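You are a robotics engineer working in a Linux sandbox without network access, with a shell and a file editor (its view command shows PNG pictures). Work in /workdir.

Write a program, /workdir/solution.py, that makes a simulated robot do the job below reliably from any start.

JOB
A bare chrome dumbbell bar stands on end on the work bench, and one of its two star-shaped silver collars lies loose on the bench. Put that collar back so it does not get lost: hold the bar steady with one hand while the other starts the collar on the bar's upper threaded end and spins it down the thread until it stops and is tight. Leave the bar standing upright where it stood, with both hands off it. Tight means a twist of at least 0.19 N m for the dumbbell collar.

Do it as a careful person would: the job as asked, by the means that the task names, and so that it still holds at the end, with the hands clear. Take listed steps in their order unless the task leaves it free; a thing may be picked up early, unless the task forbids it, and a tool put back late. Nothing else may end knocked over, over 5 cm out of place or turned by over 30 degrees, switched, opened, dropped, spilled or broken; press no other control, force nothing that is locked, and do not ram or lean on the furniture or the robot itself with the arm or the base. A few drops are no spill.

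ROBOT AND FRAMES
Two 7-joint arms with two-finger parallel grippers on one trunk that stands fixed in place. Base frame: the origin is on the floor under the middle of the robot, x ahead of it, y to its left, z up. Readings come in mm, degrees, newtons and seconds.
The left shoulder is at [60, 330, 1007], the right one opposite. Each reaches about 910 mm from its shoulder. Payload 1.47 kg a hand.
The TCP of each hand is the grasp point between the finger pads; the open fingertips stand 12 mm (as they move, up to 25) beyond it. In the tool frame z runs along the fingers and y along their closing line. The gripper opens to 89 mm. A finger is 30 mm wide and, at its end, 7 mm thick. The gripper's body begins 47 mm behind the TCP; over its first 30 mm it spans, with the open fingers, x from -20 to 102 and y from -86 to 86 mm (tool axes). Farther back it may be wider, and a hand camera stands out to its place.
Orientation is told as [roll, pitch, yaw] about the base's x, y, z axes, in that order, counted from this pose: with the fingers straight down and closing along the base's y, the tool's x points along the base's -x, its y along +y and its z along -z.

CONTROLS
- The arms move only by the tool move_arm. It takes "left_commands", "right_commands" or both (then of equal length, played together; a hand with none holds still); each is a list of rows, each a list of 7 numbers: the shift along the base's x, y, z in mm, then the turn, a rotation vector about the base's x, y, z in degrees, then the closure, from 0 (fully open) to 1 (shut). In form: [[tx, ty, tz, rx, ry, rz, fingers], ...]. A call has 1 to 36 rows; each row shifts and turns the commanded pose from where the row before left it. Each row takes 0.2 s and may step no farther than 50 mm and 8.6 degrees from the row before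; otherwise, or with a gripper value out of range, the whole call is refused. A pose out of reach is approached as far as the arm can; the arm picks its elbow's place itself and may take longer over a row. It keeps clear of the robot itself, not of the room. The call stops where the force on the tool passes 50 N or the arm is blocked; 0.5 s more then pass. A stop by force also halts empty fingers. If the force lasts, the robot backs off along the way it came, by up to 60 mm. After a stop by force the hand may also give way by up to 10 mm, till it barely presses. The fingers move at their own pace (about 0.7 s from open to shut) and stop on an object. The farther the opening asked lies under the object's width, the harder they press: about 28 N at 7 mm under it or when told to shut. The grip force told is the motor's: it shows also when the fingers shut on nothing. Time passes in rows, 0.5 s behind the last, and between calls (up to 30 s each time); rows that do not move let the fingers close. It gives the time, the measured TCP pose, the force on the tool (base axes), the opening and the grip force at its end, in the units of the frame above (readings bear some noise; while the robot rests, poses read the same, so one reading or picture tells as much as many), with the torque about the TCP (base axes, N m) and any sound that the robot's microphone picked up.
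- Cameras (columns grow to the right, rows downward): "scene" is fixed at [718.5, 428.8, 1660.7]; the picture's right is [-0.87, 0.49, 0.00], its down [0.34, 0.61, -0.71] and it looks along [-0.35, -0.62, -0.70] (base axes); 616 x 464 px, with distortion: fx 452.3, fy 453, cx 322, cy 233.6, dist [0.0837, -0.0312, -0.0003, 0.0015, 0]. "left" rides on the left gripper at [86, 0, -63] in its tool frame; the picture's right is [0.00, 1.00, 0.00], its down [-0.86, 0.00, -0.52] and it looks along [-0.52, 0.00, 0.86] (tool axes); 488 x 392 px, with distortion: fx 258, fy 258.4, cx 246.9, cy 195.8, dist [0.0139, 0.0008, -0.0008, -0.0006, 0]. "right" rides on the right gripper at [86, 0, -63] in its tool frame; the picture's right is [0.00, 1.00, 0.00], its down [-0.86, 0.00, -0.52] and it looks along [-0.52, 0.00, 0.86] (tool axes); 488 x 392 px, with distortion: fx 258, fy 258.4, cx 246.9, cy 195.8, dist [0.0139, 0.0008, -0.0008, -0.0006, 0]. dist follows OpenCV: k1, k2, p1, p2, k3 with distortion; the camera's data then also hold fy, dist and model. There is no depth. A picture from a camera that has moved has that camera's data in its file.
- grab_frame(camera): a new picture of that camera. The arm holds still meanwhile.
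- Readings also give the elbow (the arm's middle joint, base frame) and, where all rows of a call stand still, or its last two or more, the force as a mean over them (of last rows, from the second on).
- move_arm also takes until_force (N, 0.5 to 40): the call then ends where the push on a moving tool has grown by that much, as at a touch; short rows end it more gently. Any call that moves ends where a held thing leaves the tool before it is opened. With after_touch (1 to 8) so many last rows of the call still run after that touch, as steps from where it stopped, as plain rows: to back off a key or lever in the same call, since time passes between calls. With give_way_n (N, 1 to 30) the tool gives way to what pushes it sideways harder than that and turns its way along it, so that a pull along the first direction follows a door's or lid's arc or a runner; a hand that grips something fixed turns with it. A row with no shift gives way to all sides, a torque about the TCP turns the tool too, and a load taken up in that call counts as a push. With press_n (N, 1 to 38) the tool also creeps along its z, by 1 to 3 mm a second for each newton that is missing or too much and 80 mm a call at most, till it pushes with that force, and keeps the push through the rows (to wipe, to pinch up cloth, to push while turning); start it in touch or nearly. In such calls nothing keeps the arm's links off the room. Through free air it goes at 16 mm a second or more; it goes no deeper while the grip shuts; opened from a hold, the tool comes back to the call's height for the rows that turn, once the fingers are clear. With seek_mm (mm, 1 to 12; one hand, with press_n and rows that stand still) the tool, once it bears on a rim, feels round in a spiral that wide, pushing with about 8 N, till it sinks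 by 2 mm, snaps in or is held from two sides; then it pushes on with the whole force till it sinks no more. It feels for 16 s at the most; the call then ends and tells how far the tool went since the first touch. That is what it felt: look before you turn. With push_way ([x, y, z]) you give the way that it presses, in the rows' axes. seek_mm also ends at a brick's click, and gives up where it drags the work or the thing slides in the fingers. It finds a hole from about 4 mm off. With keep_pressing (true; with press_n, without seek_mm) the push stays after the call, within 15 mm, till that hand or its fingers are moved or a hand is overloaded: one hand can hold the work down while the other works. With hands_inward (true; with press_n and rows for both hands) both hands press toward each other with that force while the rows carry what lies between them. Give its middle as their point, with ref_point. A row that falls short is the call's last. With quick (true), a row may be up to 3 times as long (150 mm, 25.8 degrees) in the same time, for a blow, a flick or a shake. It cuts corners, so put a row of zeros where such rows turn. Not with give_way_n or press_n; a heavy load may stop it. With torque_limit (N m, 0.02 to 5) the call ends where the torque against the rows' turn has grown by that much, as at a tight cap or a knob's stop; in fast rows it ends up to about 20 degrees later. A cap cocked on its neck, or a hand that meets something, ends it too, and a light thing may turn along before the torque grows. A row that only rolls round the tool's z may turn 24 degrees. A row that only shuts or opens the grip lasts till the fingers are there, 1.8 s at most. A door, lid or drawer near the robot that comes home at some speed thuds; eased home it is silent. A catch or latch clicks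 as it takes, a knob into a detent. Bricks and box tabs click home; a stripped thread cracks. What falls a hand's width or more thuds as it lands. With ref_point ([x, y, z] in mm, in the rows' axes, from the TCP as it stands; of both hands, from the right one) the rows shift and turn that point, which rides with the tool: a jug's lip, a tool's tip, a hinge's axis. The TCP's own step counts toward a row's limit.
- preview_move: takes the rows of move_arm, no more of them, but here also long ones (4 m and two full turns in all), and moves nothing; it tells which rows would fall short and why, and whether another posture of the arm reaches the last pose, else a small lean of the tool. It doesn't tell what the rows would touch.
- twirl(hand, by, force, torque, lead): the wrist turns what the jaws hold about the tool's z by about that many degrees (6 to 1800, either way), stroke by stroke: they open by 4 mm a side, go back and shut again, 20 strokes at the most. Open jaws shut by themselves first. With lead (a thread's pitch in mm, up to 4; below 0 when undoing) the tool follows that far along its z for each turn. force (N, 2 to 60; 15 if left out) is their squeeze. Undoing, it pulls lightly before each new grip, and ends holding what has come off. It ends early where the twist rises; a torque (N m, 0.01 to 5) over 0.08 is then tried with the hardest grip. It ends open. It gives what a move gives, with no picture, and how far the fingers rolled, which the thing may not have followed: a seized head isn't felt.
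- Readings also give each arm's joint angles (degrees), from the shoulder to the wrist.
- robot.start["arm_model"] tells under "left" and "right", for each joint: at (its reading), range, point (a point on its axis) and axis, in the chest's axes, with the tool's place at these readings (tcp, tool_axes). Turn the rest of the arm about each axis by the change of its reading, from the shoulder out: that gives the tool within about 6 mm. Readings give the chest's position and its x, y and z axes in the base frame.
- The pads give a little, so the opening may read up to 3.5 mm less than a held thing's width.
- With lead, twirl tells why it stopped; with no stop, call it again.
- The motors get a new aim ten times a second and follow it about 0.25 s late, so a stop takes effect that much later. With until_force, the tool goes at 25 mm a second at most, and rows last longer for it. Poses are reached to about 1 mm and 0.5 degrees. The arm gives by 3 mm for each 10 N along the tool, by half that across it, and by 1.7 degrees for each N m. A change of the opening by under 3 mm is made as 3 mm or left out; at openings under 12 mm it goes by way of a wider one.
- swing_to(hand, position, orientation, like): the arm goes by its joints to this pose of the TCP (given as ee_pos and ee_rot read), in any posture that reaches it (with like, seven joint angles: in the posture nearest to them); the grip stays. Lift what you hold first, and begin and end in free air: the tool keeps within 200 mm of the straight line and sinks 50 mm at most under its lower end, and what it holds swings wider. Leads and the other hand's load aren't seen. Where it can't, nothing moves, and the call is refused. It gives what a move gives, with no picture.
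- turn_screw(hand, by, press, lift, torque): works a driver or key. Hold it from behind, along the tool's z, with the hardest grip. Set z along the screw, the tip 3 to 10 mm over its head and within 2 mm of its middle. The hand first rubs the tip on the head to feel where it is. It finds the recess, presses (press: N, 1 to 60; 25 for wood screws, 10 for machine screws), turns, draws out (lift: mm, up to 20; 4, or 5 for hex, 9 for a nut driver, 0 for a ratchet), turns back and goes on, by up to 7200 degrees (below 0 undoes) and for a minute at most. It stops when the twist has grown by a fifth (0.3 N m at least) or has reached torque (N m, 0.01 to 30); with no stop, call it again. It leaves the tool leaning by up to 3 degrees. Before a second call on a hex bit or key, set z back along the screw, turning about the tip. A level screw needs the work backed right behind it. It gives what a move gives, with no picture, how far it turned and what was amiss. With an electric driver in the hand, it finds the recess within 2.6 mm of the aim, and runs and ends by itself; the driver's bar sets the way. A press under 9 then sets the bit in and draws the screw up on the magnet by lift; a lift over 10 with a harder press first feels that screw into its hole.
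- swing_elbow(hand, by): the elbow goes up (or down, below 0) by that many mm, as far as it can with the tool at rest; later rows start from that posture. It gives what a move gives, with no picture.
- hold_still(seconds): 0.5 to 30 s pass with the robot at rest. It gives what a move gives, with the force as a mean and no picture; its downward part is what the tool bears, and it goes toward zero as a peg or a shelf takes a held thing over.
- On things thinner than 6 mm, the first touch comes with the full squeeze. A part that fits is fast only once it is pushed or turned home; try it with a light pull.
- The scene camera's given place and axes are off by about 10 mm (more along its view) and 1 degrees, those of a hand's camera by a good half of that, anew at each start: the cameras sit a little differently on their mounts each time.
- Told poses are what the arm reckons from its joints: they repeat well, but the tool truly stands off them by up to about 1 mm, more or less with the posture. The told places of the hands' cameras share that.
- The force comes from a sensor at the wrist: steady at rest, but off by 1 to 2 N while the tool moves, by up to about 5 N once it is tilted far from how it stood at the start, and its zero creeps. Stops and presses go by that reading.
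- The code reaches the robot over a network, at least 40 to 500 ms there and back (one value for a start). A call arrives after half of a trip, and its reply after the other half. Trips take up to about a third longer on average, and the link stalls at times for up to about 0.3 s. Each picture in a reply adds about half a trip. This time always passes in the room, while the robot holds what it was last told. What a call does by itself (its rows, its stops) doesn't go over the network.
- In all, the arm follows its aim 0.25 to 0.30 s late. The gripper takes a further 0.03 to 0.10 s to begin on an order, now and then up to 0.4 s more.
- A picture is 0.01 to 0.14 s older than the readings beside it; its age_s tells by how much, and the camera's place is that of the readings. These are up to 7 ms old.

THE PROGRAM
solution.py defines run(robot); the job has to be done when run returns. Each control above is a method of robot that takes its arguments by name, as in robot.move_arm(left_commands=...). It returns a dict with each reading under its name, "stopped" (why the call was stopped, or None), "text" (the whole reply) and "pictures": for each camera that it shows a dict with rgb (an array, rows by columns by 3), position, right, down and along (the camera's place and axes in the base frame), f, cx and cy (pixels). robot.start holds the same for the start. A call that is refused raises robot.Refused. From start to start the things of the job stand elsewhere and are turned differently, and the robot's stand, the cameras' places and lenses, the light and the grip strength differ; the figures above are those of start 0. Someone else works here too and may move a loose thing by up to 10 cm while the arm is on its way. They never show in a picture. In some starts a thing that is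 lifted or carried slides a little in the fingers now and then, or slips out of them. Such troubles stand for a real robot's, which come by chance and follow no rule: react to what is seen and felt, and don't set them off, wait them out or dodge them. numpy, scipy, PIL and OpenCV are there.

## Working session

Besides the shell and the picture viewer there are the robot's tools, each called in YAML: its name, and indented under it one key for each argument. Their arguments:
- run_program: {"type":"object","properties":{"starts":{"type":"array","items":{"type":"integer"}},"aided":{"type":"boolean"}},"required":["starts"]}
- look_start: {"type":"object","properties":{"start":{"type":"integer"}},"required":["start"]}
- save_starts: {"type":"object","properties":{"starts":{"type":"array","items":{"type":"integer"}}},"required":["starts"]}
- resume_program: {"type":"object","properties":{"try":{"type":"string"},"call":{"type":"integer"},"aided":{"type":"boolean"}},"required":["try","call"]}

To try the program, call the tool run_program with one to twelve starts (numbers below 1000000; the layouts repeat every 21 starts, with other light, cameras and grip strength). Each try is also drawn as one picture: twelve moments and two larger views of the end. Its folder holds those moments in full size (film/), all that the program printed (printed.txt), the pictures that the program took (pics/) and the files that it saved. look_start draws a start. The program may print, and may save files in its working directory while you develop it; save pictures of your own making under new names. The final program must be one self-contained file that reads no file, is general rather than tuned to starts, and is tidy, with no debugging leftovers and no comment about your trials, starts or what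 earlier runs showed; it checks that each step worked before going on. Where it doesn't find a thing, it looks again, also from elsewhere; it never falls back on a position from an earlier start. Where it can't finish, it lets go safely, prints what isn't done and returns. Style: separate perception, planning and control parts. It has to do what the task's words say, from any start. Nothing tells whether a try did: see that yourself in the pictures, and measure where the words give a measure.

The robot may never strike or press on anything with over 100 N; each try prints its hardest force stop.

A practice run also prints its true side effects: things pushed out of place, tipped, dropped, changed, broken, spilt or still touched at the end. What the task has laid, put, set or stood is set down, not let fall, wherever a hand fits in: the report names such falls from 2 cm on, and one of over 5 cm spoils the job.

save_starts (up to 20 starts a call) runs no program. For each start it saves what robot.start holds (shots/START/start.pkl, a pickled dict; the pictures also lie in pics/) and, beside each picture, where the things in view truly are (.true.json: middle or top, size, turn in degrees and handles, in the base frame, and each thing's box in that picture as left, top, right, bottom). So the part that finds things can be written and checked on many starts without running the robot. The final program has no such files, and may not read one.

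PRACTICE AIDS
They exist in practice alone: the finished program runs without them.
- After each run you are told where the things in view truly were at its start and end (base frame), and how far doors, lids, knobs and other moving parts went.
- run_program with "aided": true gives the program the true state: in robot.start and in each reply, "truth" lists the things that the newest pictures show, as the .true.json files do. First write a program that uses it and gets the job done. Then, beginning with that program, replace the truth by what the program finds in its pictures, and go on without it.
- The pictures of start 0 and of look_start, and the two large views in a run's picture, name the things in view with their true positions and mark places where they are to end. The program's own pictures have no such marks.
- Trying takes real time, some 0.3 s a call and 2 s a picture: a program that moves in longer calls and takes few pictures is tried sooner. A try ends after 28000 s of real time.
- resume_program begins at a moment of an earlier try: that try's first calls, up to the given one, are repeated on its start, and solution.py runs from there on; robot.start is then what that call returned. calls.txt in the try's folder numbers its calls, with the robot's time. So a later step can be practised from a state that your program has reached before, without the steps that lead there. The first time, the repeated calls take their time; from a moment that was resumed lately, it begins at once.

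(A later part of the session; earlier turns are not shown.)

```bash
cd /workdir && cat > dev/ctl.py <<'E'
import numpy as np
from scipy.spatial.transform import Rotation

BENCH = 760.0
BAR_LENGTH = 360.0
HOOK_HEIGHT = 233.5
HOLD_HEIGHT = 155.0
PITCH = 6.5
UP = np.array([0.0, 0.0, 1.0])
FINGERS_DOWN = np.diag([-1.0, 1.0, -1.0])
CAMERA_IN_TOOL = np.array([86.0, 0.0, -63.0])
MAX_GAP = 89.0

def unit(v):
    return np.asarray(v, float) / np.linalg.norm(v)
def at(xy, z):
    return np.array([xy[0], xy[1], z], float)
def heading(angle):
    return np.array([np.cos(np.radians(angle)), np.sin(np.radians(angle)), 0.0])
def bearing(v):
    return np.degrees(np.arctan2(v[1], v[0]))
def turn(axis, angle):
    return Rotation.from_rotvec(np.asarray(axis) * angle, degrees=True).as_matrix()
def tool_axes(x, z):
    return np.column_stack([x, np.cross(z, x), z])

class Kinematics:
    def __init__(self, model, chest):
        self.zero = np.array(model["at"], float)
        self.limits = np.array(model["range"], float)
        self.points = np.array(model["point"]) + chest
        self.axes = np.array([unit(a) for a in model["axis"]])
        self.tcp = np.array(model["tcp"]) + chest
        self.tool = np.array(model["tool_axes"]).T
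        self.shoulder = self.points[0]
    def forward(self, joints):
        steps = Rotation.from_rotvec(self.axes * (joints - self.zero)[:, None], degrees=True).as_matrix()
        rot, shift, points, axes = np.eye(3), np.zeros(3), [], []
        for point, axis, step in zip(self.points, self.axes, steps):
            points.append(rot @ point + shift)
            axes.append(rot @ axis)
            shift = shift + rot @ (point - step @ point)
            rot = rot @ step
        return rot @ self.tcp + shift, rot @ self.tool, np.array(points), np.array(axes)
    def solve(self, pos, axes, seed):
        joints = np.array(seed, float)
        for _ in range(60):
            tcp, tool, points, hinges = self.forward(joints)
            error = np.r_[pos - tcp, 200 * Rotation.from_matrix(axes @ tool.T).as_rotvec()]
            size = np.linalg.norm(error)
            if size < 0.2:
                return joints
            jac = np.vstack([np.cross(hinges, tcp - points).T, 200 * hinges.T])
            step = jac.T @ np.linalg.solve(jac @ jac.T + 100 * np.eye(6), error * min(1, 80 / size))
            joints = np.clip(joints + np.degrees(step), self.limits[:, 0] + 4, self.limits[:, 1] - 4)
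        return None

class Arm:
    def __init__(self, rig, name):
        self.rig, self.name, self.closure = rig, name, 0.0
        start = rig.robot.start
        self.kin = Kinematics(start["arm_model"][name], np.array(start["chest position"]))
        self.side = 1 if name == "right" else -1
    def read(self, key):
        return np.array(self.rig.reply[f"{self.name}_{key}"], float)
    @property
    def pos(self): return self.read("ee_pos")
    @property
    def axes(self): return Rotation.from_euler("xyz", self.read("ee_rot"), degrees=True).as_matrix() @ FINGERS_DOWN
    @property
    def gap(self): return float(self.read("finger_gap"))
    def outward(self, point):
        return unit(at(point - self.kin.shoulder[:len(point)], 0))
    def play(self, steps, **options):
        rows = [[*map(float, step), self.closure] for step in steps]
        for i in range(0, len(rows), 36):
            reply = self.rig.call("move_arm", **{f"{self.name}_commands": rows[i:i + 36]}, **options)
            if reply["stopped"]:
                return False
        return True
    def step(self, shift=(0, 0, 0), spin=(0, 0, 0), pace=30.0, **options):
        move = np.r_[shift, spin].astype(float)
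        count = int(np.ceil(max(np.linalg.norm(move[:3]) / pace, np.linalg.norm(move[3:]) / 8, 1)))
        return self.play([move / count] * count, **options)
    def go(self, pos, axes=None, **options):
        spin = np.zeros(3) if axes is None else Rotation.from_matrix(axes @ self.axes.T).as_rotvec(degrees=True)
        return self.step(pos - self.pos, spin, **options)
    def swing(self, pos, axes, seed):
        like = self.kin.solve(pos, axes, seed)
        angles = Rotation.from_matrix(axes @ FINGERS_DOWN).as_euler("xyz", degrees=True)
        self.rig.call("swing_to", hand=self.name, position=pos.tolist(), orientation=angles.tolist(), like=like.tolist())
    def grip(self, gap):
        self.closure = float(1 - gap / MAX_GAP)
        self.play([np.zeros(6)])
    def force(self):
        self.rig.call("hold_still", seconds=0.5)
        return self.read("mean force")

class Rig:
    def __init__(self, robot):
        self.robot, self.reply = robot, robot.start
        self.left, self.right = Arm(self, "left"), Arm(self, "right")
    def call(self, control, **arguments):
        self.reply = getattr(self.robot, control)(**arguments)
        return self.reply

def view_pose(arm, eye, target, roll=0.0):
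    eye = np.asarray(eye, float)
    sight = unit(np.asarray(target) - eye)
    hint = UP + arm.outward(eye)
    top = turn(sight, roll) @ unit(hint - sight * (hint @ sight))
    axes = turn(np.cross(sight, top), 12) @ tool_axes(top, sight)
    return eye - axes @ CAMERA_IN_TOOL, axes

def side_axes(yaw, pitch=0.0):
    ahead = heading(yaw)
    return turn(np.cross(UP, ahead), pitch) @ tool_axes(UP, ahead)

def hold_yaw(arm, xy):
    reach = xy - arm.kin.shoulder[:2]
    return bearing(reach) + np.interp(np.linalg.norm(reach), [600, 780, 860], [40, 32, 17])

def top_axes(arm, xy, yaw=0.0, lean=0.0):
    out = arm.outward(xy)
    return turn(np.cross(out, UP), lean) @ turn(UP, yaw) @ tool_axes(out, -UP)
E
cat > dev/rec.py <<'E'
import pickle, numpy as np
np.set_printoptions(precision=1,suppress=True,linewidth=200)
class Rec:
    """proxy that logs calls and saves pictures"""
    def __init__(s,robot,verbose=False):
        s._r=robot; s.start=robot.start; s.Refused=robot.Refused; s.last=robot.start; s.n=0; s.k=0; s.verbose=verbose
        s.tag=''; s.log=open('log.txt','w'); s.truth={}; s._t(robot.start)
        pickle.dump({k:v for k,v in robot.start.items()},open('start.pkl','wb'))
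    def _t(s,r):
        for t in r.get('truth',[]):
            if t['name']=='lower dumbbell': s.truth['bar']=t
            elif t['name']=='dumbbell collar' and abs(t['centre'][2]-830)>3: s.truth['collar']=t
    def note(s,*a):
        print(*a); print('#',*a,file=s.log,flush=True)
    def __getattr__(s,name):
        f=getattr(s._r,name)
        def g(**k):
            try: r=f(**k)
            except s.Refused as e:
                print(s.n,name,'REFUSED',e,file=s.log,flush=True); raise
            s.n+=1; s._t(r)
            if name=='grab_frame':
                cam=k['camera']
                pickle.dump({'pic':r['pictures'][cam],'cam':cam,'tag':s.tag,'truth':dict(s.truth),'state':{a:b for a,b in s.last.items() if a not in('pictures','arm_model')}},open(f'v{s.k:02d}.pkl','wb'))
                print(s.n,f'grab {cam} v{s.k:02d} {s.tag}',file=s.log,flush=True); s.k+=1
            elif 'left_ee_pos' in r:
                s.last=r
                hs=[h for h in('left','right') if h+'_commands' in k or k.get('hand')==h] or ['left','right']
                o={a:b for a,b in k.items() if not a.endswith('commands') and a not in('position','orientation','like','hand')}
                for h in hs:
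                    print(s.n,name[:5],len(k.get(h+'_commands',[])),o or '',f"t={r['t']} {h[0]} p={r[h+'_ee_pos']} F={r.get(h+'_mean force',r[h+'_ft_force'])} T={r[h+'_ft_torque']} gap={r[h+'_finger_gap']} g={r[h+'_grasp_force']} q={[round(v) for v in r[h+'_joint angles']]}",file=s.log)
                if r.get('stopped'): print('    STOPPED',r['stopped'][:90],file=s.log)
                ex=[l[:160] for l in r['text'].split('\n') if l and not l.startswith(('left_','right_','t:','chest','left joints','right joints','stopped in'))]
                if ex: print('    ',ex,file=s.log)
                tr=[(a,b['centre'],b['yaw'],b['tilt']) for a,b in s.truth.items()]
                if tr!=s.__dict__.get('tr'): print('     truth',tr,file=s.log)
                s.tr=tr; s.log.flush()
            return r
        return g
E
cat > solution.py <<'E'
import sys
sys.path.insert(0,'/workdir/dev')
from ctl import *
from rec import Rec
SURVEY={'right':([((450,-130,1420),-40),((340,-280,1380),50),((420,-450,1420),0)],(720,-100,850)),
        'left':([((450,120,1420),40),((340,230,1380),-50),((450,400,1420),0)],(720,0,800))}
def run(robot):
    rb=Rec(robot); rig=Rig(rb); L,R=rig.left,rig.right
    def look(a,tag): rb.tag=tag; rb.grab_frame(camera=a if isinstance(a,str) else a.name)
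    def bar(): return np.array(rb.truth['bar']['centre'][:2])
    def col(): return np.array(rb.truth['collar']['centre'][:2])
    def tr(tag): rb.note(tag,[(a,b['centre'],b['tilt']) for a,b in rb.truth.items()])
    for a in (L,R):
        eyes,T=SURVEY[a.name]
        for i,(C,r) in enumerate(eyes[::-1]):
            p,ax=view_pose(a,C,T,r)
            if i==0: a.swing(p,ax,[a.side*bearing(a.outward(p)),-20,0,90,10,70,0])
            else: a.go(p,ax)
            look(a,'survey')
        if a is L: a.go(*view_pose(a,eyes[-1][0],T))
    look('scene','scene')
    b=bar(); c=col(); tr('start')
    # right: approach
    sh=R.kin.shoulder[:2]; d=np.linalg.norm(b-sh); v=sh+(b-sh)*min(1,520/d)
    y0=hold_yaw(R,v); yaw=hold_yaw(R,b)
    p=at(v,BENCH+500)-180*heading(y0)
    R.swing(p,side_axes(y0,30),[y0-70,-30,-10,125,55,80,-80]); look(R,'ready')
    R.go(at(p,BENCH+250),side_axes(y0,8))
    R.go(at(b,BENCH+250)-180*heading(yaw),side_axes(yaw,8)); look(R,'far')
    R.go(at(b,BENCH+215)-90*heading(yaw),side_axes(yaw,8)); look(R,'near')
    b=bar()
    R.go(at(b,BENCH+215)-90*heading(yaw),side_axes(yaw))
    R.go(at(b,BENCH+215),pace=15); look(R,'in')
    R.grip(32)
    def hook():
        R.go(at(R.pos,BENCH+HOOK_HEIGHT-4),pace=10); f0=R.force()
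        R.step([0,0,9],pace=0.7,until_force=2.5); rb.note('hook',R.pos,R.force()-f0)
        R.grip(0); return f0
    f0=hook(); tr('gripped')
    def unload(f0):
        for i in range(5):
            load=f0[2]-R.force()[2]
            if load<1.5: break
            R.step([0,0,-load/3],pace=1)
    def slide(to,press,f0):
        a=R.pos[:2]; dy=hold_yaw(R,to)-bearing(R.axes[:,2]); n=int(np.ceil(np.linalg.norm(to-a)/260))
        w=np.sin(np.linspace(0,np.pi,32)[1:-1])**0.6; w/=w.sum()
        for k in range(n):
            mv=np.r_[(to-a)/n,0,0,0,dy/n]
            R.play([np.zeros(6)]*6+[mv*x for x in w],press_n=press,push_way=[0,0,1])
            rb.note('slid',R.pos,R.read('ft_force')-f0); unload(f0); look(L,'slid'); tr('down')
    edge=c[0]-170; lsh=L.kin.shoulder[:2]
    spot=np.array([edge+55,max(330-np.sqrt(max(0,562**2-(edge+55-60)**2)),60)])
    home=R.pos[:2].copy()
    def seg(p,a,b):
        t=np.clip((p-a)@(b-a)/((b-a)@(b-a)),0,1); return np.linalg.norm(a+t*(b-a)-p)
    def watch(xy):
        eye=at(xy,BENCH+640)+(300*unit(at(np.array([380,260])-xy,0)) if np.linalg.norm(xy-[380,260])>300 else 300*heading(125))
        reach=eye[:2]-lsh; eye[:2]=lsh+reach*min(1,560/np.linalg.norm(reach))
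        L.go(*view_pose(L,eye,at(xy,BENCH+200)))
    if seg(b,lsh,c)<150:
        park=b+np.array([0,-1])*(165-seg(b,lsh,c)); watch(park); slide(park,13,f0)
    # left: collar
    c=col(); out=L.outward(c); dc=np.linalg.norm(c-lsh)
    L.go(at(c,BENCH+400)-out*max(150,dc-480),top_axes(L,c,0,15)); look(L,'collar0')
    L.go(at(c,BENCH+160)-out*max(50,dc-640),top_axes(L,c,50,10)); look(L,'collar1')
    c=col()
    L.go(at(c,BENCH+70)-out*max(0,dc-700),top_axes(L,c)); look(L,'collar2')
    c=col(); L.grip(76); L.go(at(c,BENCH+55)); L.go(at(c,BENCH+25),pace=8); look(L,'collar3'); L.grip(0); look(L,'held')
    L.step([0,0,30],pace=10); look(L,'held')
    L.go(at(c,BENCH+430)-out*max(150,dc-480)); look(L,'held'); tr('picked')
    watch(spot); slide(spot,13,f0)
    def settle():
        R.grip(29); R.step([0,0,-4],pace=2); R.force(); tr('loose')
    settle()
    R.go(at(R.pos,BENCH+HOLD_HEIGHT),pace=10); R.grip(0); look(L,'stood'); tr('low')
    t=bar(); out=L.outward(t)
    for ang in (75,-25):
        eye=at(t,BENCH+530)-130*(turn(UP,-ang)@out)
        L.go(*view_pose(L,eye,at(t,BENCH+320))); look(L,'tipside')
    for yw in (0,60,-60):
        ax=top_axes(L,t,yw); L.go(at(t,BENCH+405)-55*ax[:,0],ax); look(L,'tiptop')
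    L.go(at(t,BENCH+405)-55*out,top_axes(L,t)); 
    watch(home); look(L,'pre')
    R.grip(30); f0=hook(); slide(home,13,f0); settle(); R.grip(89)
    R.step(-120*R.axes[:,2],pace=15); look(L,'end'); look(R,'end'); tr('end')
E
```

```text
(no output)
```

run_program:
  starts: [9,0]
  aided: true

```text
start 9: the program crashed; ended at 21 s after 14 calls; force stops 0; side effects: none; picture: runs/014_start9/film.png
truly, at the start (base frame, mm): lower dumbbell middle [912.0, -58.0, 940.0], turned -11.0 degrees
truly, at the end (base frame, mm): lower dumbbell middle [912.0, -58.0, 940.0], turned -11.0 degrees
Traceback (most recent call last):
  File "solution.py", line 22, in run
    b=bar(); c=col(); tr('start')
               ~~~^^
  File "solution.py", line 11, in col
    def col(): return np.array(rb.truth['collar']['centre'][:2])
                               ~~~~~~~~^^^^^^^^^^
KeyError: 'collar'

start 0: the program crashed; ended at 22 s after 14 calls; force stops 0; side effects: none; picture: runs/014_start0/film.png
truly, at the start (base frame, mm): lower dumbbell middle [540.0, -277.0, 940.0], turned -178.0 degrees
truly, at the end (base frame, mm): lower dumbbell middle [540.0, -277.0, 940.0], turned -178.0 degrees
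Traceback (most recent call last):
  File "solution.py", line 22, in run
    b=bar(); c=col(); tr('start')
               ~~~^^
  File "solution.py", line 11, in col
    def col(): return np.array(rb.truth['collar']['centre'][:2])
                               ~~~~~~~~^^^^^^^^^^
KeyError: 'collar'
```

```bash
cd /workdir && cut -c1-220 runs/014_start9/log.txt; python -c "
import pickle
s=pickle.load(open('runs/014_start9/start.pkl','rb')); print(s['truth'])"; grep -h -m3 "truth\|collar" runs/004_start19/printed.txt runs/005_start19/printed.txt runs/006_start19/printed.txt | cut -c1-400; cat > dev/mont.py <<'E'
import sys,pickle,cv2,numpy as np,glob
# mont.py scale ncols rundir:ids ...
sc=float(sys.argv[1]); nc=int(sys.argv[2]); ims=[]
for a in sys.argv[3:]:
    d,ids=a.split(':')
    fs=sorted(glob.glob(f'/workdir/runs/{d}/v*.pkl'))
    if ids: fs=[f for f in fs if any((int(i.split('-')[0])<=int(f.split('/v')[-1][:-4])<=int(i.split('-')[-1])) for i in ids.split(','))]
    for f in fs:
        v=pickle.load(open(f,'rb')); im=cv2.resize(v['pic']['rgb'][:,:,::-1],(int(488*sc),int(392*sc)),interpolation=cv2.INTER_CUBIC)
        cv2.putText(im,f.split('/')[-1][:-4]+' '+v['cam'][0]+' '+v['tag'],(5,20),0,0.6,(0,0,255),2); ims.append(im)
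while len(ims)%nc: ims.append(ims[0]*0)
cv2.imwrite('/workdir/dev/z.png',np.vstack([np.hstack(ims[i:i+nc]) for i in range(0,len(ims),nc)]))
E
python dev/mont.py 1 3 014_start9:0-5
```

```text
1 swing 0  t=3.3 l p=[413.6, 365.4, 1326.4] F=[0.0, 0.2, 0.1] T=[0.0, 0.01, -0.01] gap=88.8 g=0.1 q=[0, -32, -20, 101, 31, 86, -23]
     truth [('bar', [912.0, -58.0, 940.0], -11.0, 0)]
2 grab left v00 survey
3 move_ 8  t=5.8 l p=[325.1, 168.9, 1293.5] F=[0.4, 0.6, 0.8] T=[0.0, 0.14, -0.06] gap=88.8 g=0.0 q=[-18, -63, 19, 121, 31, 76, 32]
4 grab left v01 survey
5 move_ 12  t=9.2 l p=[457.5, 168.8, 1326.7] F=[-0.7, -0.3, 0.6] T=[0.06, -0.02, 0.04] gap=88.8 g=0.0 q=[8, -23, 4, 92, 16, 78, -55]
6 grab left v02 survey
7 move_ 8  t=11.7 l p=[414.7, 365.1, 1325.2] F=[0.9, -0.1, 0.0] T=[0.01, 0.08, -0.05] gap=88.8 g=0.1 q=[-6, -31, -17, 101, 34, 88, -25]
8 swing 0  t=14.9 r p=[389.1, -409.7, 1326.6] F=[-1.3, 0.1, -0.2] T=[-0.03, -0.14, -0.14] gap=88.8 g=0.1 q=[-6, -35, -21, 103, 30, 86, -22]
9 grab right v03 survey
10 move_ 7  t=17.2 r p=[333.6, -213.8, 1295.8] F=[-0.7, 0.1, -0.1] T=[-0.01, -0.08, -0.05] gap=88.8 g=0.1 q=[-27, -64, 16, 121, 32, 78, 31]
11 grab right v04 survey
12 move_ 13  t=20.8 r p=[454.2, -189.2, 1331.3] F=[-1.0, -0.2, -0.3] T=[0.02, -0.15, -0.05] gap=88.8 g=0.0 q=[-3, -24, 12, 92, 13, 80, -53]
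13 grab right v05 survey
14 grab scene v06 scene
[{'name': 'lower dumbbell', 'centre': [912.0, -58.0, 940.0], 'size': [42.0, 42.0, 360.0], 'yaw': -11.0, 'tilt': 0, 'foot_top_z': [760.0, 1120.0]}]
    truth [{'name': 'lower dumbbell', 'centre': [554.0, 69.0, 940.0], 'size': [42.0, 42.0, 360.0], 'yaw': 155.0, 'tilt': 0, 'foot_top_z': [760.0, 1120.0]}]
    truth [{'name': 'lower dumbbell', 'centre': [554.0, 69.0, 940.0], 'size': [42.0, 42.0, 360.0], 'yaw': 155.0, 'tilt': 0, 'foot_top_z': [760.0, 1120.0]}]
    truth [{'name': 'lower dumbbell', 'centre': [554.0, 69.0, 940.0], 'size': [42.0, 42.0, 360.0], 'yaw': 155.0, 'tilt': 0, 'foot_top_z': [760.0, 1120.0]}, {'name': 'dumbbell collar', 'centre': [554.0, 69.0, 830.0], 'size': [60.0, 60.0, 18.0], 'yaw': 155.0, 'tilt': 0, 'foot_top_z': [821.0, 839.0]}, {'name': 'dumbbell collar', 'centre': [670.0, 150.0, 769.0], 'size': [60.0, 60.0, 18.0], 'yaw': 0.0,
    truth [('ell', [554.0, 69.0, 940.0], 155.0, 0), ('lar', [554.0, 69.0, 830.0], 155.0, 0), ('lar', [670.0, 150.0, 769.0], 0.0, 0)]
    truth [('ell', [554.0, 69.0, 940.0], 155.0, 0), ('lar', [670.0, 150.0, 769.0], 0.0, 0), ('lar', [554.0, 69.0, 830.0], 155.0, 0)]
    truth [('ell', [554.0, 69.0, 940.0], 155.0, 0), ('lar', [670.0, 150.0, 769.0], 0.0, 0), ('lar', [554.0, 69.0, 830.0], 155.0, 0)]
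    truth [('ell', [554.0, 69.0, 940.0], 155.0, 0), ('lar', [670.0, 150.0, 769.0], 0.0, 0)]
    truth [('ell', [554.0, 69.0, 940.0], 155.0, 0), ('lar', [670.0, 149.0, 769.0], 0.0, 0)]
    truth [('ell', [554.0, 69.0, 940.0], 155.0, 0), ('lar', [670.0, 150.0, 769.0], 0.0, 0)]
```

View /workdir/dev/z.png

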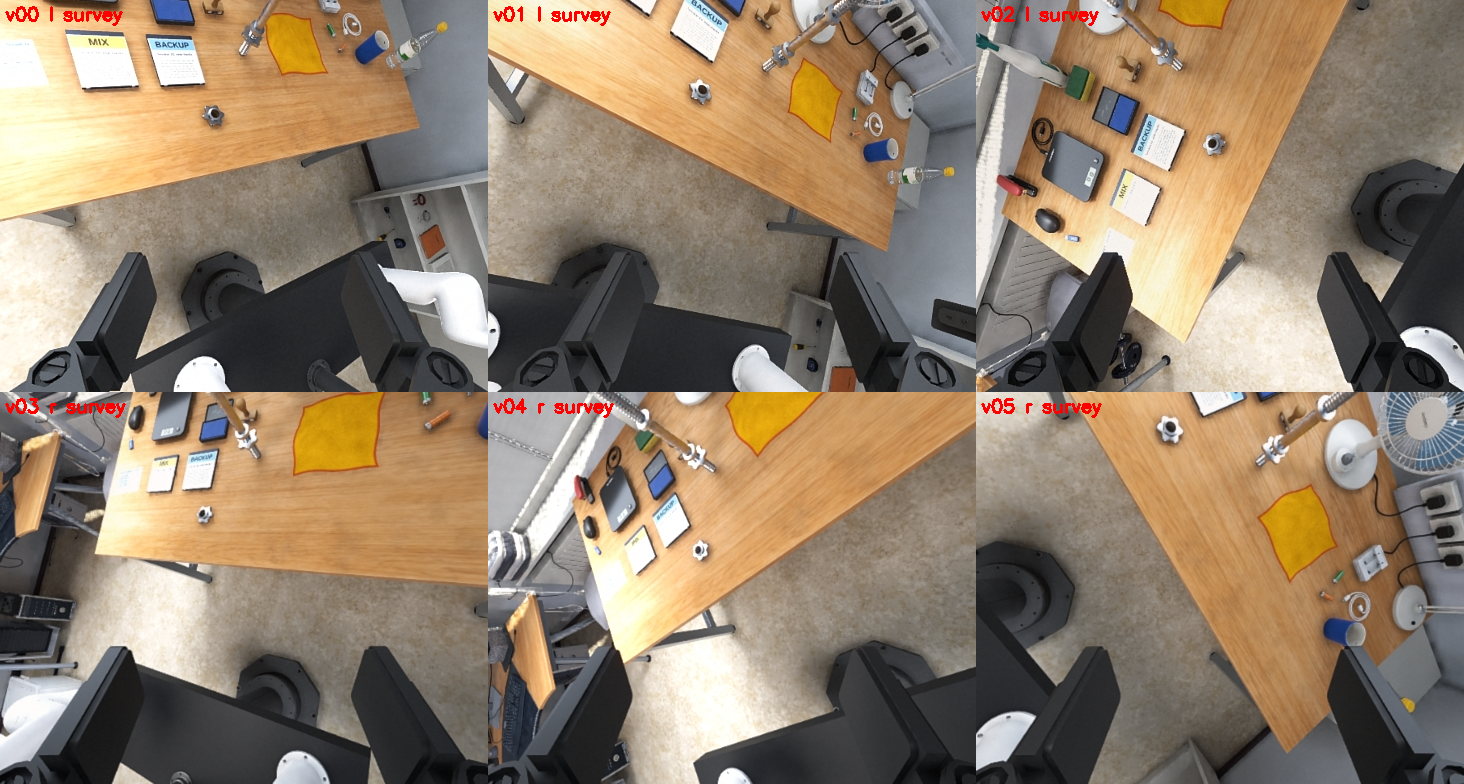

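```bash
cd /workdir && cat > dev/vis.py <<'E'
import cv2, numpy as np
from scipy.optimize import least_squares
from scipy.spatial.transform import Rotation
from ctl import *

class View:
    def __init__(self, picture, mount=None):
        self.picture = picture
        self.mount = np.zeros(6) if mount is None else mount
        rgb = picture["rgb"].astype(np.float32)
        self.light = np.log(rgb.mean(axis=2) + 10)
        self.warmth = np.log((rgb[..., 0] + 10) / (rgb[..., 2] + 10))
        told = np.column_stack([picture["right"], picture["down"], picture["along"]])
        self.told = Rotation.from_matrix(told).as_matrix()
    def pose(self):
        return (self.picture["position"] + self.told @ self.mount[:3],
                self.told @ Rotation.from_rotvec(self.mount[3:], degrees=True).as_matrix())
    def project(self, points):
        origin, axes = self.pose()
        local = (points - origin) @ axes
        depth = np.maximum(local[..., 2], 1.0)
        x, y = np.clip(local[..., 0] / depth, -2, 2), np.clip(local[..., 1] / depth, -2, 2)
        k1, k2, p1, p2, k3 = self.picture["dist"]
        r2 = x * x + y * y
        gain = 1 + r2 * (k1 + r2 * (k2 + r2 * k3))
        u = x * gain + 2 * p1 * x * y + p2 * (r2 + 2 * x * x)
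        v = y * gain + p1 * (r2 + 2 * y * y) + 2 * p2 * x * y
        p = self.picture
        return np.stack([p["f"] * u + p["cx"], p["fy"] * v + p["cy"]], -1)
    def sample(self, image, pixels):
        flat = pixels.reshape(-1, pixels.shape[-2], 2).astype(np.float32)
        out = cv2.remap(image, flat, None, cv2.INTER_LINEAR, borderValue=np.nan)
        return out.reshape(pixels.shape[:-1])
    def clear(self, pixels):
        h, w = self.light.shape
        u, v = pixels[..., 0], pixels[..., 1]
        inside = (u > 1) & (u < w - 2) & (v > 1) & (v < h - 2)
        return inside & ((v < 232) | (np.abs(u - self.picture["cx"]) < 60))

def grid(x0, x1, y0, y1, cell, z):
    x, y = np.meshgrid(np.arange(x0, x1, cell), np.arange(y0, y1, cell), indexing="ij")
    return np.stack([x, y, np.full(x.shape, z)], -1).astype(float)

def collar_scores(view, plane, cell):
    pixels = view.project(plane)
    seen = view.clear(pixels)
    warmth = np.nan_to_num(view.sample(view.warmth, pixels))
    k = np.arange(-44, 44.1, cell)
    dx, dy = np.meshgrid(k, k, indexing="ij")
    r, a = np.hypot(dx, dy), np.arctan2(dy, dx)
    def mean(mask, weight=1.0):
        return cv2.filter2D(warmth, -1, (mask * weight / mask.sum()).astype(np.float32))
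    body = mean((r > 12) & (r < 21))
    around = np.sort([mean((r > 35) & (r < 43) & (np.cos(a - s) > 0.9)) for s in np.arange(8) * np.pi / 4], axis=0)
    rim = (r > 22) & (r < 29)
    star = np.hypot(mean(rim, np.cos(6 * a)), mean(rim, np.sin(6 * a)))
    ok = cv2.erode(seen.astype(np.uint8), (r < 40).astype(np.uint8)) > 0
    return np.where(ok, around[1] - body, np.nan), np.where(ok, star, np.nan)

def coarse_collar(views):
    plane = grid(420, 1000, -400, 450, 2.0, BENCH + 11)
    maps = [collar_scores(v, plane, 2.0) for v in views]
    score = np.nanmean([np.nan_to_num(np.clip(c, 0, 0.6) * s) for c, s in maps], axis=0)
    i = np.unravel_index(np.argmax(score), score.shape)
    far = np.linalg.norm(plane - plane[i], axis=-1) > 50
    return plane[i][:2], score[i], score[far].max(), [(c[i], s[i]) for c, s in maps]
E
sed -i 's/top), 12) @/top), 24) @/' dev/ctl.py
cat > dev/t1.py <<'E'
import sys,pickle; sys.path.insert(0,'dev')
from vis import *
np.set_printoptions(precision=3,suppress=True)
for s in range(21):
    st=pickle.load(open(f'shots/{s}/start.pkl','rb'))
    xy,a,b,d=coarse_collar([View(st['pictures']['left'])]); print(s,xy,round(a,3),round(b,3),np.array(d))
E
python dev/t1.py
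```

```text
0 [666.  48.] 0.037 0.013 [[0.617 0.062]]
1 [668. 152.] 0.046 0.006 [[0.719 0.077]]
2 [708.  46.] 0.032 0.006 [[0.666 0.054]]
3 [664.  86.] 0.039 0.011 [[0.615 0.065]]
4 [662. 102.] 0.038 0.008 [[0.594 0.064]]
5 [690.  96.] 0.028 0.014 [[0.607 0.046]]
6 [666. 102.] 0.026 0.012 [[0.559 0.046]]
7 [616. 150.] 0.037 0.005 [[0.606 0.062]]
8 [676. 108.] 0.032 0.005 [[0.572 0.055]]
9 [712. 108.] 0.047 0.008 [[0.589 0.08 ]]
10 [718. 102.] 0.037 0.007 [[0.608 0.061]]
11 [622.  98.] 0.054 0.006 [[0.686 0.091]]
12 [722. 166.] 0.017 0.005 [[0.478 0.036]]
13 [714.  44.] 0.024 0.016 [[0.567 0.043]]
14 [660. 100.] 0.029 0.007 [[0.6   0.049]]
15 [628. 104.] 0.047 0.006 [[0.622 0.079]]
16 [716. 152.] 0.031 0.018 [[0.593 0.052]]
17 [618.  56.] 0.051 0.019 [[0.712 0.085]]
18 [662. 104.] 0.048 0.006 [[0.722 0.08 ]]
19 [650. 154.] 0.047 0.013 [[0.655 0.079]]
20 [664. 100.] 0.057 0.015 [[0.64  0.096]]
```

```bash
cd /workdir && python - <<'E'
s=open('solution.py').read()
s=s.replace("from ctl import *","from vis import *")
s=s.replace("def look(a,tag): rb.tag=tag; rb.grab_frame(camera=a if isinstance(a,str) else a.name)","V=[]\n    def look(a,tag):\n        rb.tag=tag; n=a if isinstance(a,str) else a.name; V.append(View(rb.grab_frame(camera=n)['pictures'][n]))")
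s=s.replace("def col(): return np.array(rb.truth['collar']['centre'][:2])","def col(): return np.array(rb.truth['collar']['centre'][:2]) if 'collar' in rb.truth else coarse_collar(V[:3])[0]")
open('solution.py','w').write(s)
E
```

```text
(no output)
```

run_program:
  starts: [9,0]
  aided: true

```text
start 9: the program ran to its end; ended at 188 s after 113 calls; force stops 0; side effects: dumbbell low collar a tipped; dumbbell low collar a is still touched; picture: runs/015_start9/film.png
truly, at the start (base frame, mm): lower dumbbell middle [912.0, -58.0, 940.0], turned -11.0 degrees
truly, at the end (base frame, mm): lower dumbbell middle [910.0, -58.0, 940.0], turned -11.0 degrees; dumbbell collar middle [613.0, 101.0, 1284.0], turned 22.0 degrees; dumbbell collar middle [910.0, -58.0, 830.0], turned -11.0 degrees; duster middle [944.0, -285.0, 761.0], its own corners [[833.0, -405.0, 761.0], [1049.0, -399.0, 763.0], [1046.0, -181.0, 764.0], [831.0, -185.0, 762.0]], 100% lying open; rubber stamp middle [1050.0, 0.0, 799.0], turned -90.0 degrees; backup disc case lid middle [880.0, 160.0, 770.0], turned to -0.0 degrees (shut 0.0, open 170.0); backup disc case middle [886.0, 160.0, 764.0], turned -90.0 degrees; desk fan vanes middle [1193.0, -170.0, 1025.0], turned to -0.0 degrees (shut 0.0, open 180.0); desk fan speed dial middle [1165.0, -170.0, 807.0], turned to 0.0 degrees (shut 0.0, open 120.0); ink pad middle [1065.0, 130.0, 768.0], turned -90.0 degrees; desk fan middle [1235.0, -170.0, 959.0], turned -90.0 degrees
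truly, parts that move: backup disc case lid turns from 0 (shut) to 170 (open) degrees: -0 at the start, -0 to -0 on the way, -0 at the end; desk fan vanes turns from 0 (shut) to 180 (open) degrees: -0 at the start, -0 to -0 on the way, -0 at the end; desk fan speed dial turns from 0 (shut) to 120 (open) degrees: 0 at the start, 0 to 0 on the way, 0 at the end; spray bottle trigger turns from 0 (shut) to 20 (open) degrees: -0 at the start, -0 to -0 on the way, -0 at the end; kitchen scale tare button slides from 0 (shut) to 2 (open) mm: -0 at the start, -0 to -0 on the way, -0 at the end; mix disc case lid turns from 0 (shut) to 170 (open) degrees: -0 at the start, -0 to -0 on the way, -0 at the end
start [('bar', [912.0, -58.0, 940.0], 0)]
hook [912.  -58.1 994. ] [ 0.1  0.1 -1. ]
gripped [('bar', [912.0, -58.0, 940.0], 0), ('collar', [720.0, 100.0, 769.0], 0)]
picked [('bar', [912.0, -58.0, 940.0], 0), ('collar', [515.0, 172.0, 1176.0], 0)]
slid [758.3  67.5 994.1] [  0.5  -0.3 -13. ]
down [('bar', [758.0, 67.0, 940.0], 0), ('collar', [426.0, 388.0, 1291.0], 54)]
slid [604.  192.8 994.1] [  0.1   0.4 -12.1]
down [('bar', [604.0, 192.0, 940.0], 0), ('collar', [426.0, 388.0, 1291.0], 54)]
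loose [('bar', [605.0, 191.0, 940.0], 1), ('collar', [426.0, 388.0, 1291.0], 54)]
low [('bar', [604.0, 192.0, 940.0], 0), ('collar', [426.0, 388.0, 1291.0], 54)]
hook [604.7 192.6 994.1] [-0.3  0.1 -0.7]
slid [758.5  66.8 994.1] [ -1.    0.4 -11.4]
down [('bar', [758.0, 67.0, 940.0], 1), ('collar', [614.0, 101.0, 1284.0], 66)]
slid [912.5 -57.9 994.1] [ -1.3   0.3 -10.5]
down [('bar', [912.0, -58.0, 940.0], 0), ('collar', [613.0, 101.0, 1284.0], 66)]
loose [('bar', [910.0, -58.0, 940.0], 0), ('collar', [613.0, 101.0, 1284.0], 66)]
end [('bar', [910.0, -58.0, 940.0], 0), ('collar', [613.0, 101.0, 1284.0], 66)]

start 0: the program ran to its end; ended at 178 s after 113 calls; force stops 0; side effects: dumbbell low tipped; dumbbell low was pushed out of place; dumbbell low is still touched; picture: runs/015_start0/film.png
truly, at the start (base frame, mm): lower dumbbell middle [540.0, -277.0, 940.0], turned -178.0 degrees
truly, at the end (base frame, mm): lower dumbbell middle [519.0, -378.0, 909.0], turned 175.0 degrees; dumbbell collar middle [587.0, -385.0, 823.0], turned 175.0 degrees
truly, parts that move: backup disc case lid turns from 0 (shut) to 170 (open) degrees: -0 at the start, -0 to -0 on the way, -0 at the end; mix disc case lid turns from 0 (shut) to 170 (open) degrees: -0 at the start, -0 to -0 on the way, -0 at the end
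start [('bar', [540.0, -277.0, 940.0], 0)]
hook [ 539.9 -276.2  994.3] [ 0.   0.1 -0.5]
gripped [('bar', [540.0, -277.0, 940.0], 0), ('collar', [670.0, 50.0, 769.0], 0)]
picked [('bar', [540.0, -277.0, 940.0], 0), ('collar', [670.0, 50.0, 769.0], 0)]
slid [ 545.6 -107.5  994.3] [  0.3  -0.  -15.6]
down [('bar', [546.0, -108.0, 940.0], 0), ('collar', [670.0, 50.0, 769.0], 0)]
slid [ 552.4   61.  1067.3] [  0.1  -0.  -15.6]
down [('bar', [553.0, 60.0, 990.0], 1), ('collar', [670.0, 50.0, 769.0], 0)]
loose [('bar', [552.0, 60.0, 983.0], 0), ('collar', [670.0, 50.0, 769.0], 0)]
low [('bar', [552.0, 60.0, 940.0], 0), ('collar', [670.0, 50.0, 769.0], 0)]
hook [553.1  61.1 994.3] [ 0.   0.2 -0.8]
slid [ 546.2 -107.7  994.3] [  0.    0.8 -13.1]
down [('bar', [546.0, -109.0, 940.0], 0), ('collar', [670.0, 50.0, 769.0], 0)]
slid [ 539.  -276.8 1068.3] [  0.1   0.1 -15.4]
down [('bar', [539.0, -278.0, 991.0], 0), ('collar', [670.0, 50.0, 769.0], 0)]
loose [('bar', [538.0, -277.0, 984.0], 0), ('collar', [670.0, 50.0, 769.0], 0)]
end [('bar', [519.0, -378.0, 909.0], 38), ('collar', [587.0, -385.0, 823.0], 38)]
```

```bash
cd /workdir && grep -v "^     truth" runs/015_start0/log.txt | sed -n '20,75p' | cut -c1-190
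```

```text
17 move_ 9  t=35.3 r p=[414.5, -407.8, 1010.2] F=[0.3, 0.2, 0.1] T=[-0.02, 0.05, -0.01] gap=88.8 g=0.0 q=[-17, -19, -35, 154, 73, 80, -136]
18 move_ 1  t=36.2 r p=[415.7, -406.5, 1010.1] F=[0.0, 0.0, 0.1] T=[-0.01, 0.02, -0.03] gap=88.8 g=0.0 q=[-17, -18, -35, 153, 73, 82, -137]
19 grab right v08 far
20 move_ 4  t=37.8 r p=[478.0, -341.7, 973.5] F=[0.0, 0.1, -0.1] T=[0.0, 0.01, -0.03] gap=88.8 g=0.0 q=[-7, -10, -26, 153, 91, 74, -144]
21 grab right v09 near
22 move_ 2  t=39.0 r p=[478.0, -343.3, 976.7] F=[0.1, 0.0, 0.3] T=[-0.03, 0.05, -0.01] gap=88.8 g=0.1 q=[-8, -3, -29, 153, 95, 85, -151]
23 move_ 7  t=41.1 r p=[540.3, -275.5, 975.0] F=[0.2, -0.1, 0.0] T=[-0.01, 0.02, 0.01] gap=88.8 g=0.0 q=[1, 2, -20, 148, 111, 78, -152]
24 grab right v10 in
25 move_ 1  t=42.5 r p=[540.0, -275.6, 975.0] F=[0.13, -0.16, 0.18] T=[-0.02, 0.03, 0.0] gap=31.5 g=0.0 q=[1, 2, -20, 148, 112, 78, -152]
26 move_ 2  t=43.6 r p=[540.2, -275.8, 989.2] F=[0.1, -0.1, 0.0] T=[0.01, 0.01, -0.01] gap=31.5 g=0.1 q=[1, -1, -20, 148, 111, 76, -150]
27 hold_ 0 {'seconds': 0.5} t=44.7 l p=[434.3, 356.8, 1323.8] F=[0.31, -0.14, -0.13] T=[-0.01, 0.0, -0.02] gap=88.8 g=0.1 q=[-137, 14, 121, 75, -147, -77, 158]
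27 hold_ 0 {'seconds': 0.5} t=44.7 r p=[540.2, -275.9, 988.8] F=[0.13, -0.07, 0.0] T=[0.01, 0.01, 0.0] gap=31.5 g=0.1 q=[1, -1, -20, 148, 111, 77, -150]
28 move_ 13 {'until_force': 2.5} t=47.5 r p=[539.9, -276.2, 994.3] F=[0.1, 0.0, -0.7] T=[0.0, 0.02, -0.01] gap=31.5 g=0.2 q=[1, -2, -20, 148, 110, 76, -149]
    STOPPED stopped in row 11 (right hand): the force on the tool changed by as much as was asked; the
29 hold_ 0 {'seconds': 0.5} t=48.6 l p=[434.3, 356.8, 1323.8] F=[0.33, -0.04, -0.15] T=[-0.02, -0.01, -0.04] gap=88.8 g=0.0 q=[-137, 14, 121, 75, -147, -77, 158]
29 hold_ 0 {'seconds': 0.5} t=48.6 r p=[539.9, -276.2, 994.3] F=[0.15, -0.02, -0.46] T=[0.0, 0.02, -0.01] gap=31.5 g=0.1 q=[1, -2, -20, 148, 110, 76, -149]
# hook [ 539.9 -276.2  994.3] [ 0.   0.1 -0.5]
30 move_ 1  t=50.3 r p=[540.2, -276.5, 994.2] F=[0.46, -0.33, 0.01] T=[-0.01, 0.0, -0.01] gap=23.2 g=27.6 q=[1, -2, -20, 148, 110, 76, -149]
# gripped [('bar', [540.0, -277.0, 940.0], 0), ('collar', [670.0, 50.0, 769.0], 0)]
31 move_ 10  t=53.0 l p=[496.7, 129.0, 1158.7] F=[0.5, 0.6, -0.6] T=[-0.1, 0.05, -0.02] gap=88.8 g=0.1 q=[-139, -32, 141, 44, -157, -94, 169]
32 grab left v11 collar0
33 move_ 10  t=54.9 l p=[551.7, 104.0, 1053.4] F=[0.1, 0.1, 0.1] T=[-0.01, 0.01, 0.0] gap=88.8 g=0.0 q=[-130, -54, 97, 51, -117, -95, 175]
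     ['left hand out of reach, approached as far as the arm can: row 5 (row 5: joint 6, 7 at its end (1 is at the shoulder); short by 16.0 mm and 3.0 degrees)']
34 grab left v12 collar1
35 move_ 9  t=56.2 l p=[571.7, 95.8, 1010.6] F=[0.5, -0.2, -0.4] T=[0.02, 0.04, 0.0] gap=88.8 g=0.1 q=[-137, -61, 100, 41, -113, -95, 175]
     ['left hand out of reach, approached as far as the arm can: row 2 (row 2: joint 6, 7 at its end (1 is at the shoulder); short by 10.0 mm and 1.0 degrees)']
36 grab left v13 collar2
37 move_ 1  t=57.4 l p=[571.7, 95.7, 1011.1] F=[0.31, -0.01, 0.03] T=[0.01, 0.02, 0.0] gap=76.0 g=0.1 q=[-136, -61, 100, 41, -113, -95, 175]
38 move_ 8  t=58.5 l p=[590.9, 88.1, 969.1] F=[0.2, 0.8, -0.3] T=[-0.11, 0.01, -0.02] gap=76.0 g=0.0 q=[-138, -68, 94, 39, -103, -94, 175]
     ['left hand out of reach, approached as far as the arm can: row 2 (row 2: joint 6, 7 at its end (1 is at the shoulder); short by 10.0 mm and 0.0 degrees)']
39 move_ 26  t=60.1 l p=[601.3, 82.3, 940.3] F=[0.5, 0.5, 0.2] T=[-0.08, 0.07, -0.01] gap=76.0 g=0.1 q=[-140, -73, 88, 36, -94, -94, 176]
     ['left hand out of reach, approached as far as the arm can: row 5 (row 5: joint 6, 7 at its end (1 is at the shoulder); short by 8.0 mm and 0.0 degrees)']
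40 grab left v14 collar3
41 move_ 1  t=61.7 l p=[601.3, 82.2, 940.5] F=[0.34, 0.45, 0.09] T=[-0.04, 0.05, -0.01] gap=0.0 g=22.0 q=[-140, -73, 88, 36, -94, -94, 176]
42 grab left v15 held
43 move_ 3  t=62.9 l p=[600.2, 83.1, 950.1] F=[0.4, 0.3, -0.1] T=[-0.04, 0.05, -0.01] gap=0.0 g=22.1 q=[-139, -72, 87, 38, -94, -95, 175]
     ['left hand out of reach, approached as far as the arm can: row 2 (row 2: joint 6, 7 at its end (1 is at the shoulder); short by 11.0 mm and 0.0 degrees)']
44 grab left v16 held
45 move_ 9  t=64.8 l p=[548.8, 106.5, 1065.5] F=[0.3, 0.3, 0.4] T=[-0.04, 0.03, 0.0] gap=0.0 g=21.4 q=[-135, -52, 108, 44, -124, -96, 175]
     ['left hand out of reach, approached as far as the arm can: row 5 (row 5: joint 6, 7 at its end (1 is at the shoulder); short by 20.0 mm and 0.0 degrees)']
46 grab left v17 held
# picked [('bar', [540.0, -277.0, 940.0], 0), ('collar', [670.0, 50.0, 769.0], 0)]
47 move_ 12  t=68.0 l p=[364.9, 273.9, 1298.2] F=[0.2, 0.2, -0.1] T=[-0.04, -0.01, -0.06] gap=0.0 g=21.6 q=[-53, -26, 13, 100, -120, -89, 133]
48 move_ 36 {'press_n': 13, 'push_way': [0, 0, 1]} t=75.8 r p=[545.6, -107.5, 994.3] F=[0.4, -0.1, -15.6] T=[0.01, -0.01, 0.02] gap=23.2 g=28.5 q=[12, 4, -8, 141, 118, 72, -149]
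# slid [ 545.6 -107.5  994.3] [  0.3  -0.  -15.6]
49 hold_ 0 {'seconds': 0.5} t=76.9 l p=[365.4, 274.3, 1298.0] F=[0.51, 0.07, 0.15] T=[-0.01, 0.04, -0.07] gap=0.0 g=21.4 q=[-53, -26, 13, 100, -120, -89, 133]
49 hold_ 0 {'seconds': 0.5} t=76.9 r p=[545.6, -107.6, 994.3] F=[0.17, -0.07, -15.53] T=[0.03, 0.0, 0.01] gap=23.2 g=28.0 q=[12, 4, -8, 141, 118, 72, -149]
50 move_ 6  t=78.8 r p=[546.7, -107.8, 994.3] F=[-1.4, -0.7, 1.2] T=[0.03, 0.24, 0.03] gap=23.2 g=28.1 q=[12, 4, -8, 140, 118, 72, -149]
51 hold_ 0 {'seconds': 0.5} t=79.9 l p=[365.0, 274.4, 1298.2] F=[0.43, 0.07, 0.16] T=[-0.01, 0.04, -0.06] gap=0.0 g=21.5 q=[-53, -26, 13, 100, -120, -89, 133]
51 hold_ 0 {'seconds': 0.5} t=79.9 r p=[546.6, -107.9, 994.3] F=[-1.31, -0.64, 2.52] T=[0.02, 0.22, 0.03] gap=23.2 g=27.9 q=[12, 4, -8, 140, 118, 72, -149]
52 grab left v18 slid
# down [('bar', [546.0, -108.0, 940.0], 0), ('collar', [670.0, 50.0, 769.0], 0)]
53 move_ 36 {'press_n': 13, 'push_way': [0, 0, 1]} t=87.9 r p=[552.4, 61.0, 1067.3] F=[0.2, -0.1, -15.6] T=[0.01, 0.01, 0.0] gap=23.2 g=27.7 q=[21, 11, 2, 120, 115, 63, -136]
# slid [ 552.4   61.  1067.3] [  0.1  -0.  -15.6]
54 hold_ 0 {'seconds': 0.5} t=89.0 l p=[365.4, 274.4, 1298.0] F=[0.43, 0.07, 0.23] T=[0.0, 0.05, -0.07] gap=0.0 g=22.2 q=[-53, -26, 13, 100, -120, -89, 133]
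54 hold_ 0 {'seconds': 0.5} t=89.0 r p=[552.5, 60.6, 1067.2] F=[0.18, -0.11, -15.64] T=[0.02, 0.01, 0.01] gap=23.2 g=27.6 q=[21, 11, 2, 120, 115, 63, -136]
```

```bash
cd /workdir && python dev/mont.py 0.8 5 015_start9:0-5,7-17,19-26
```

```text
(no output)
```

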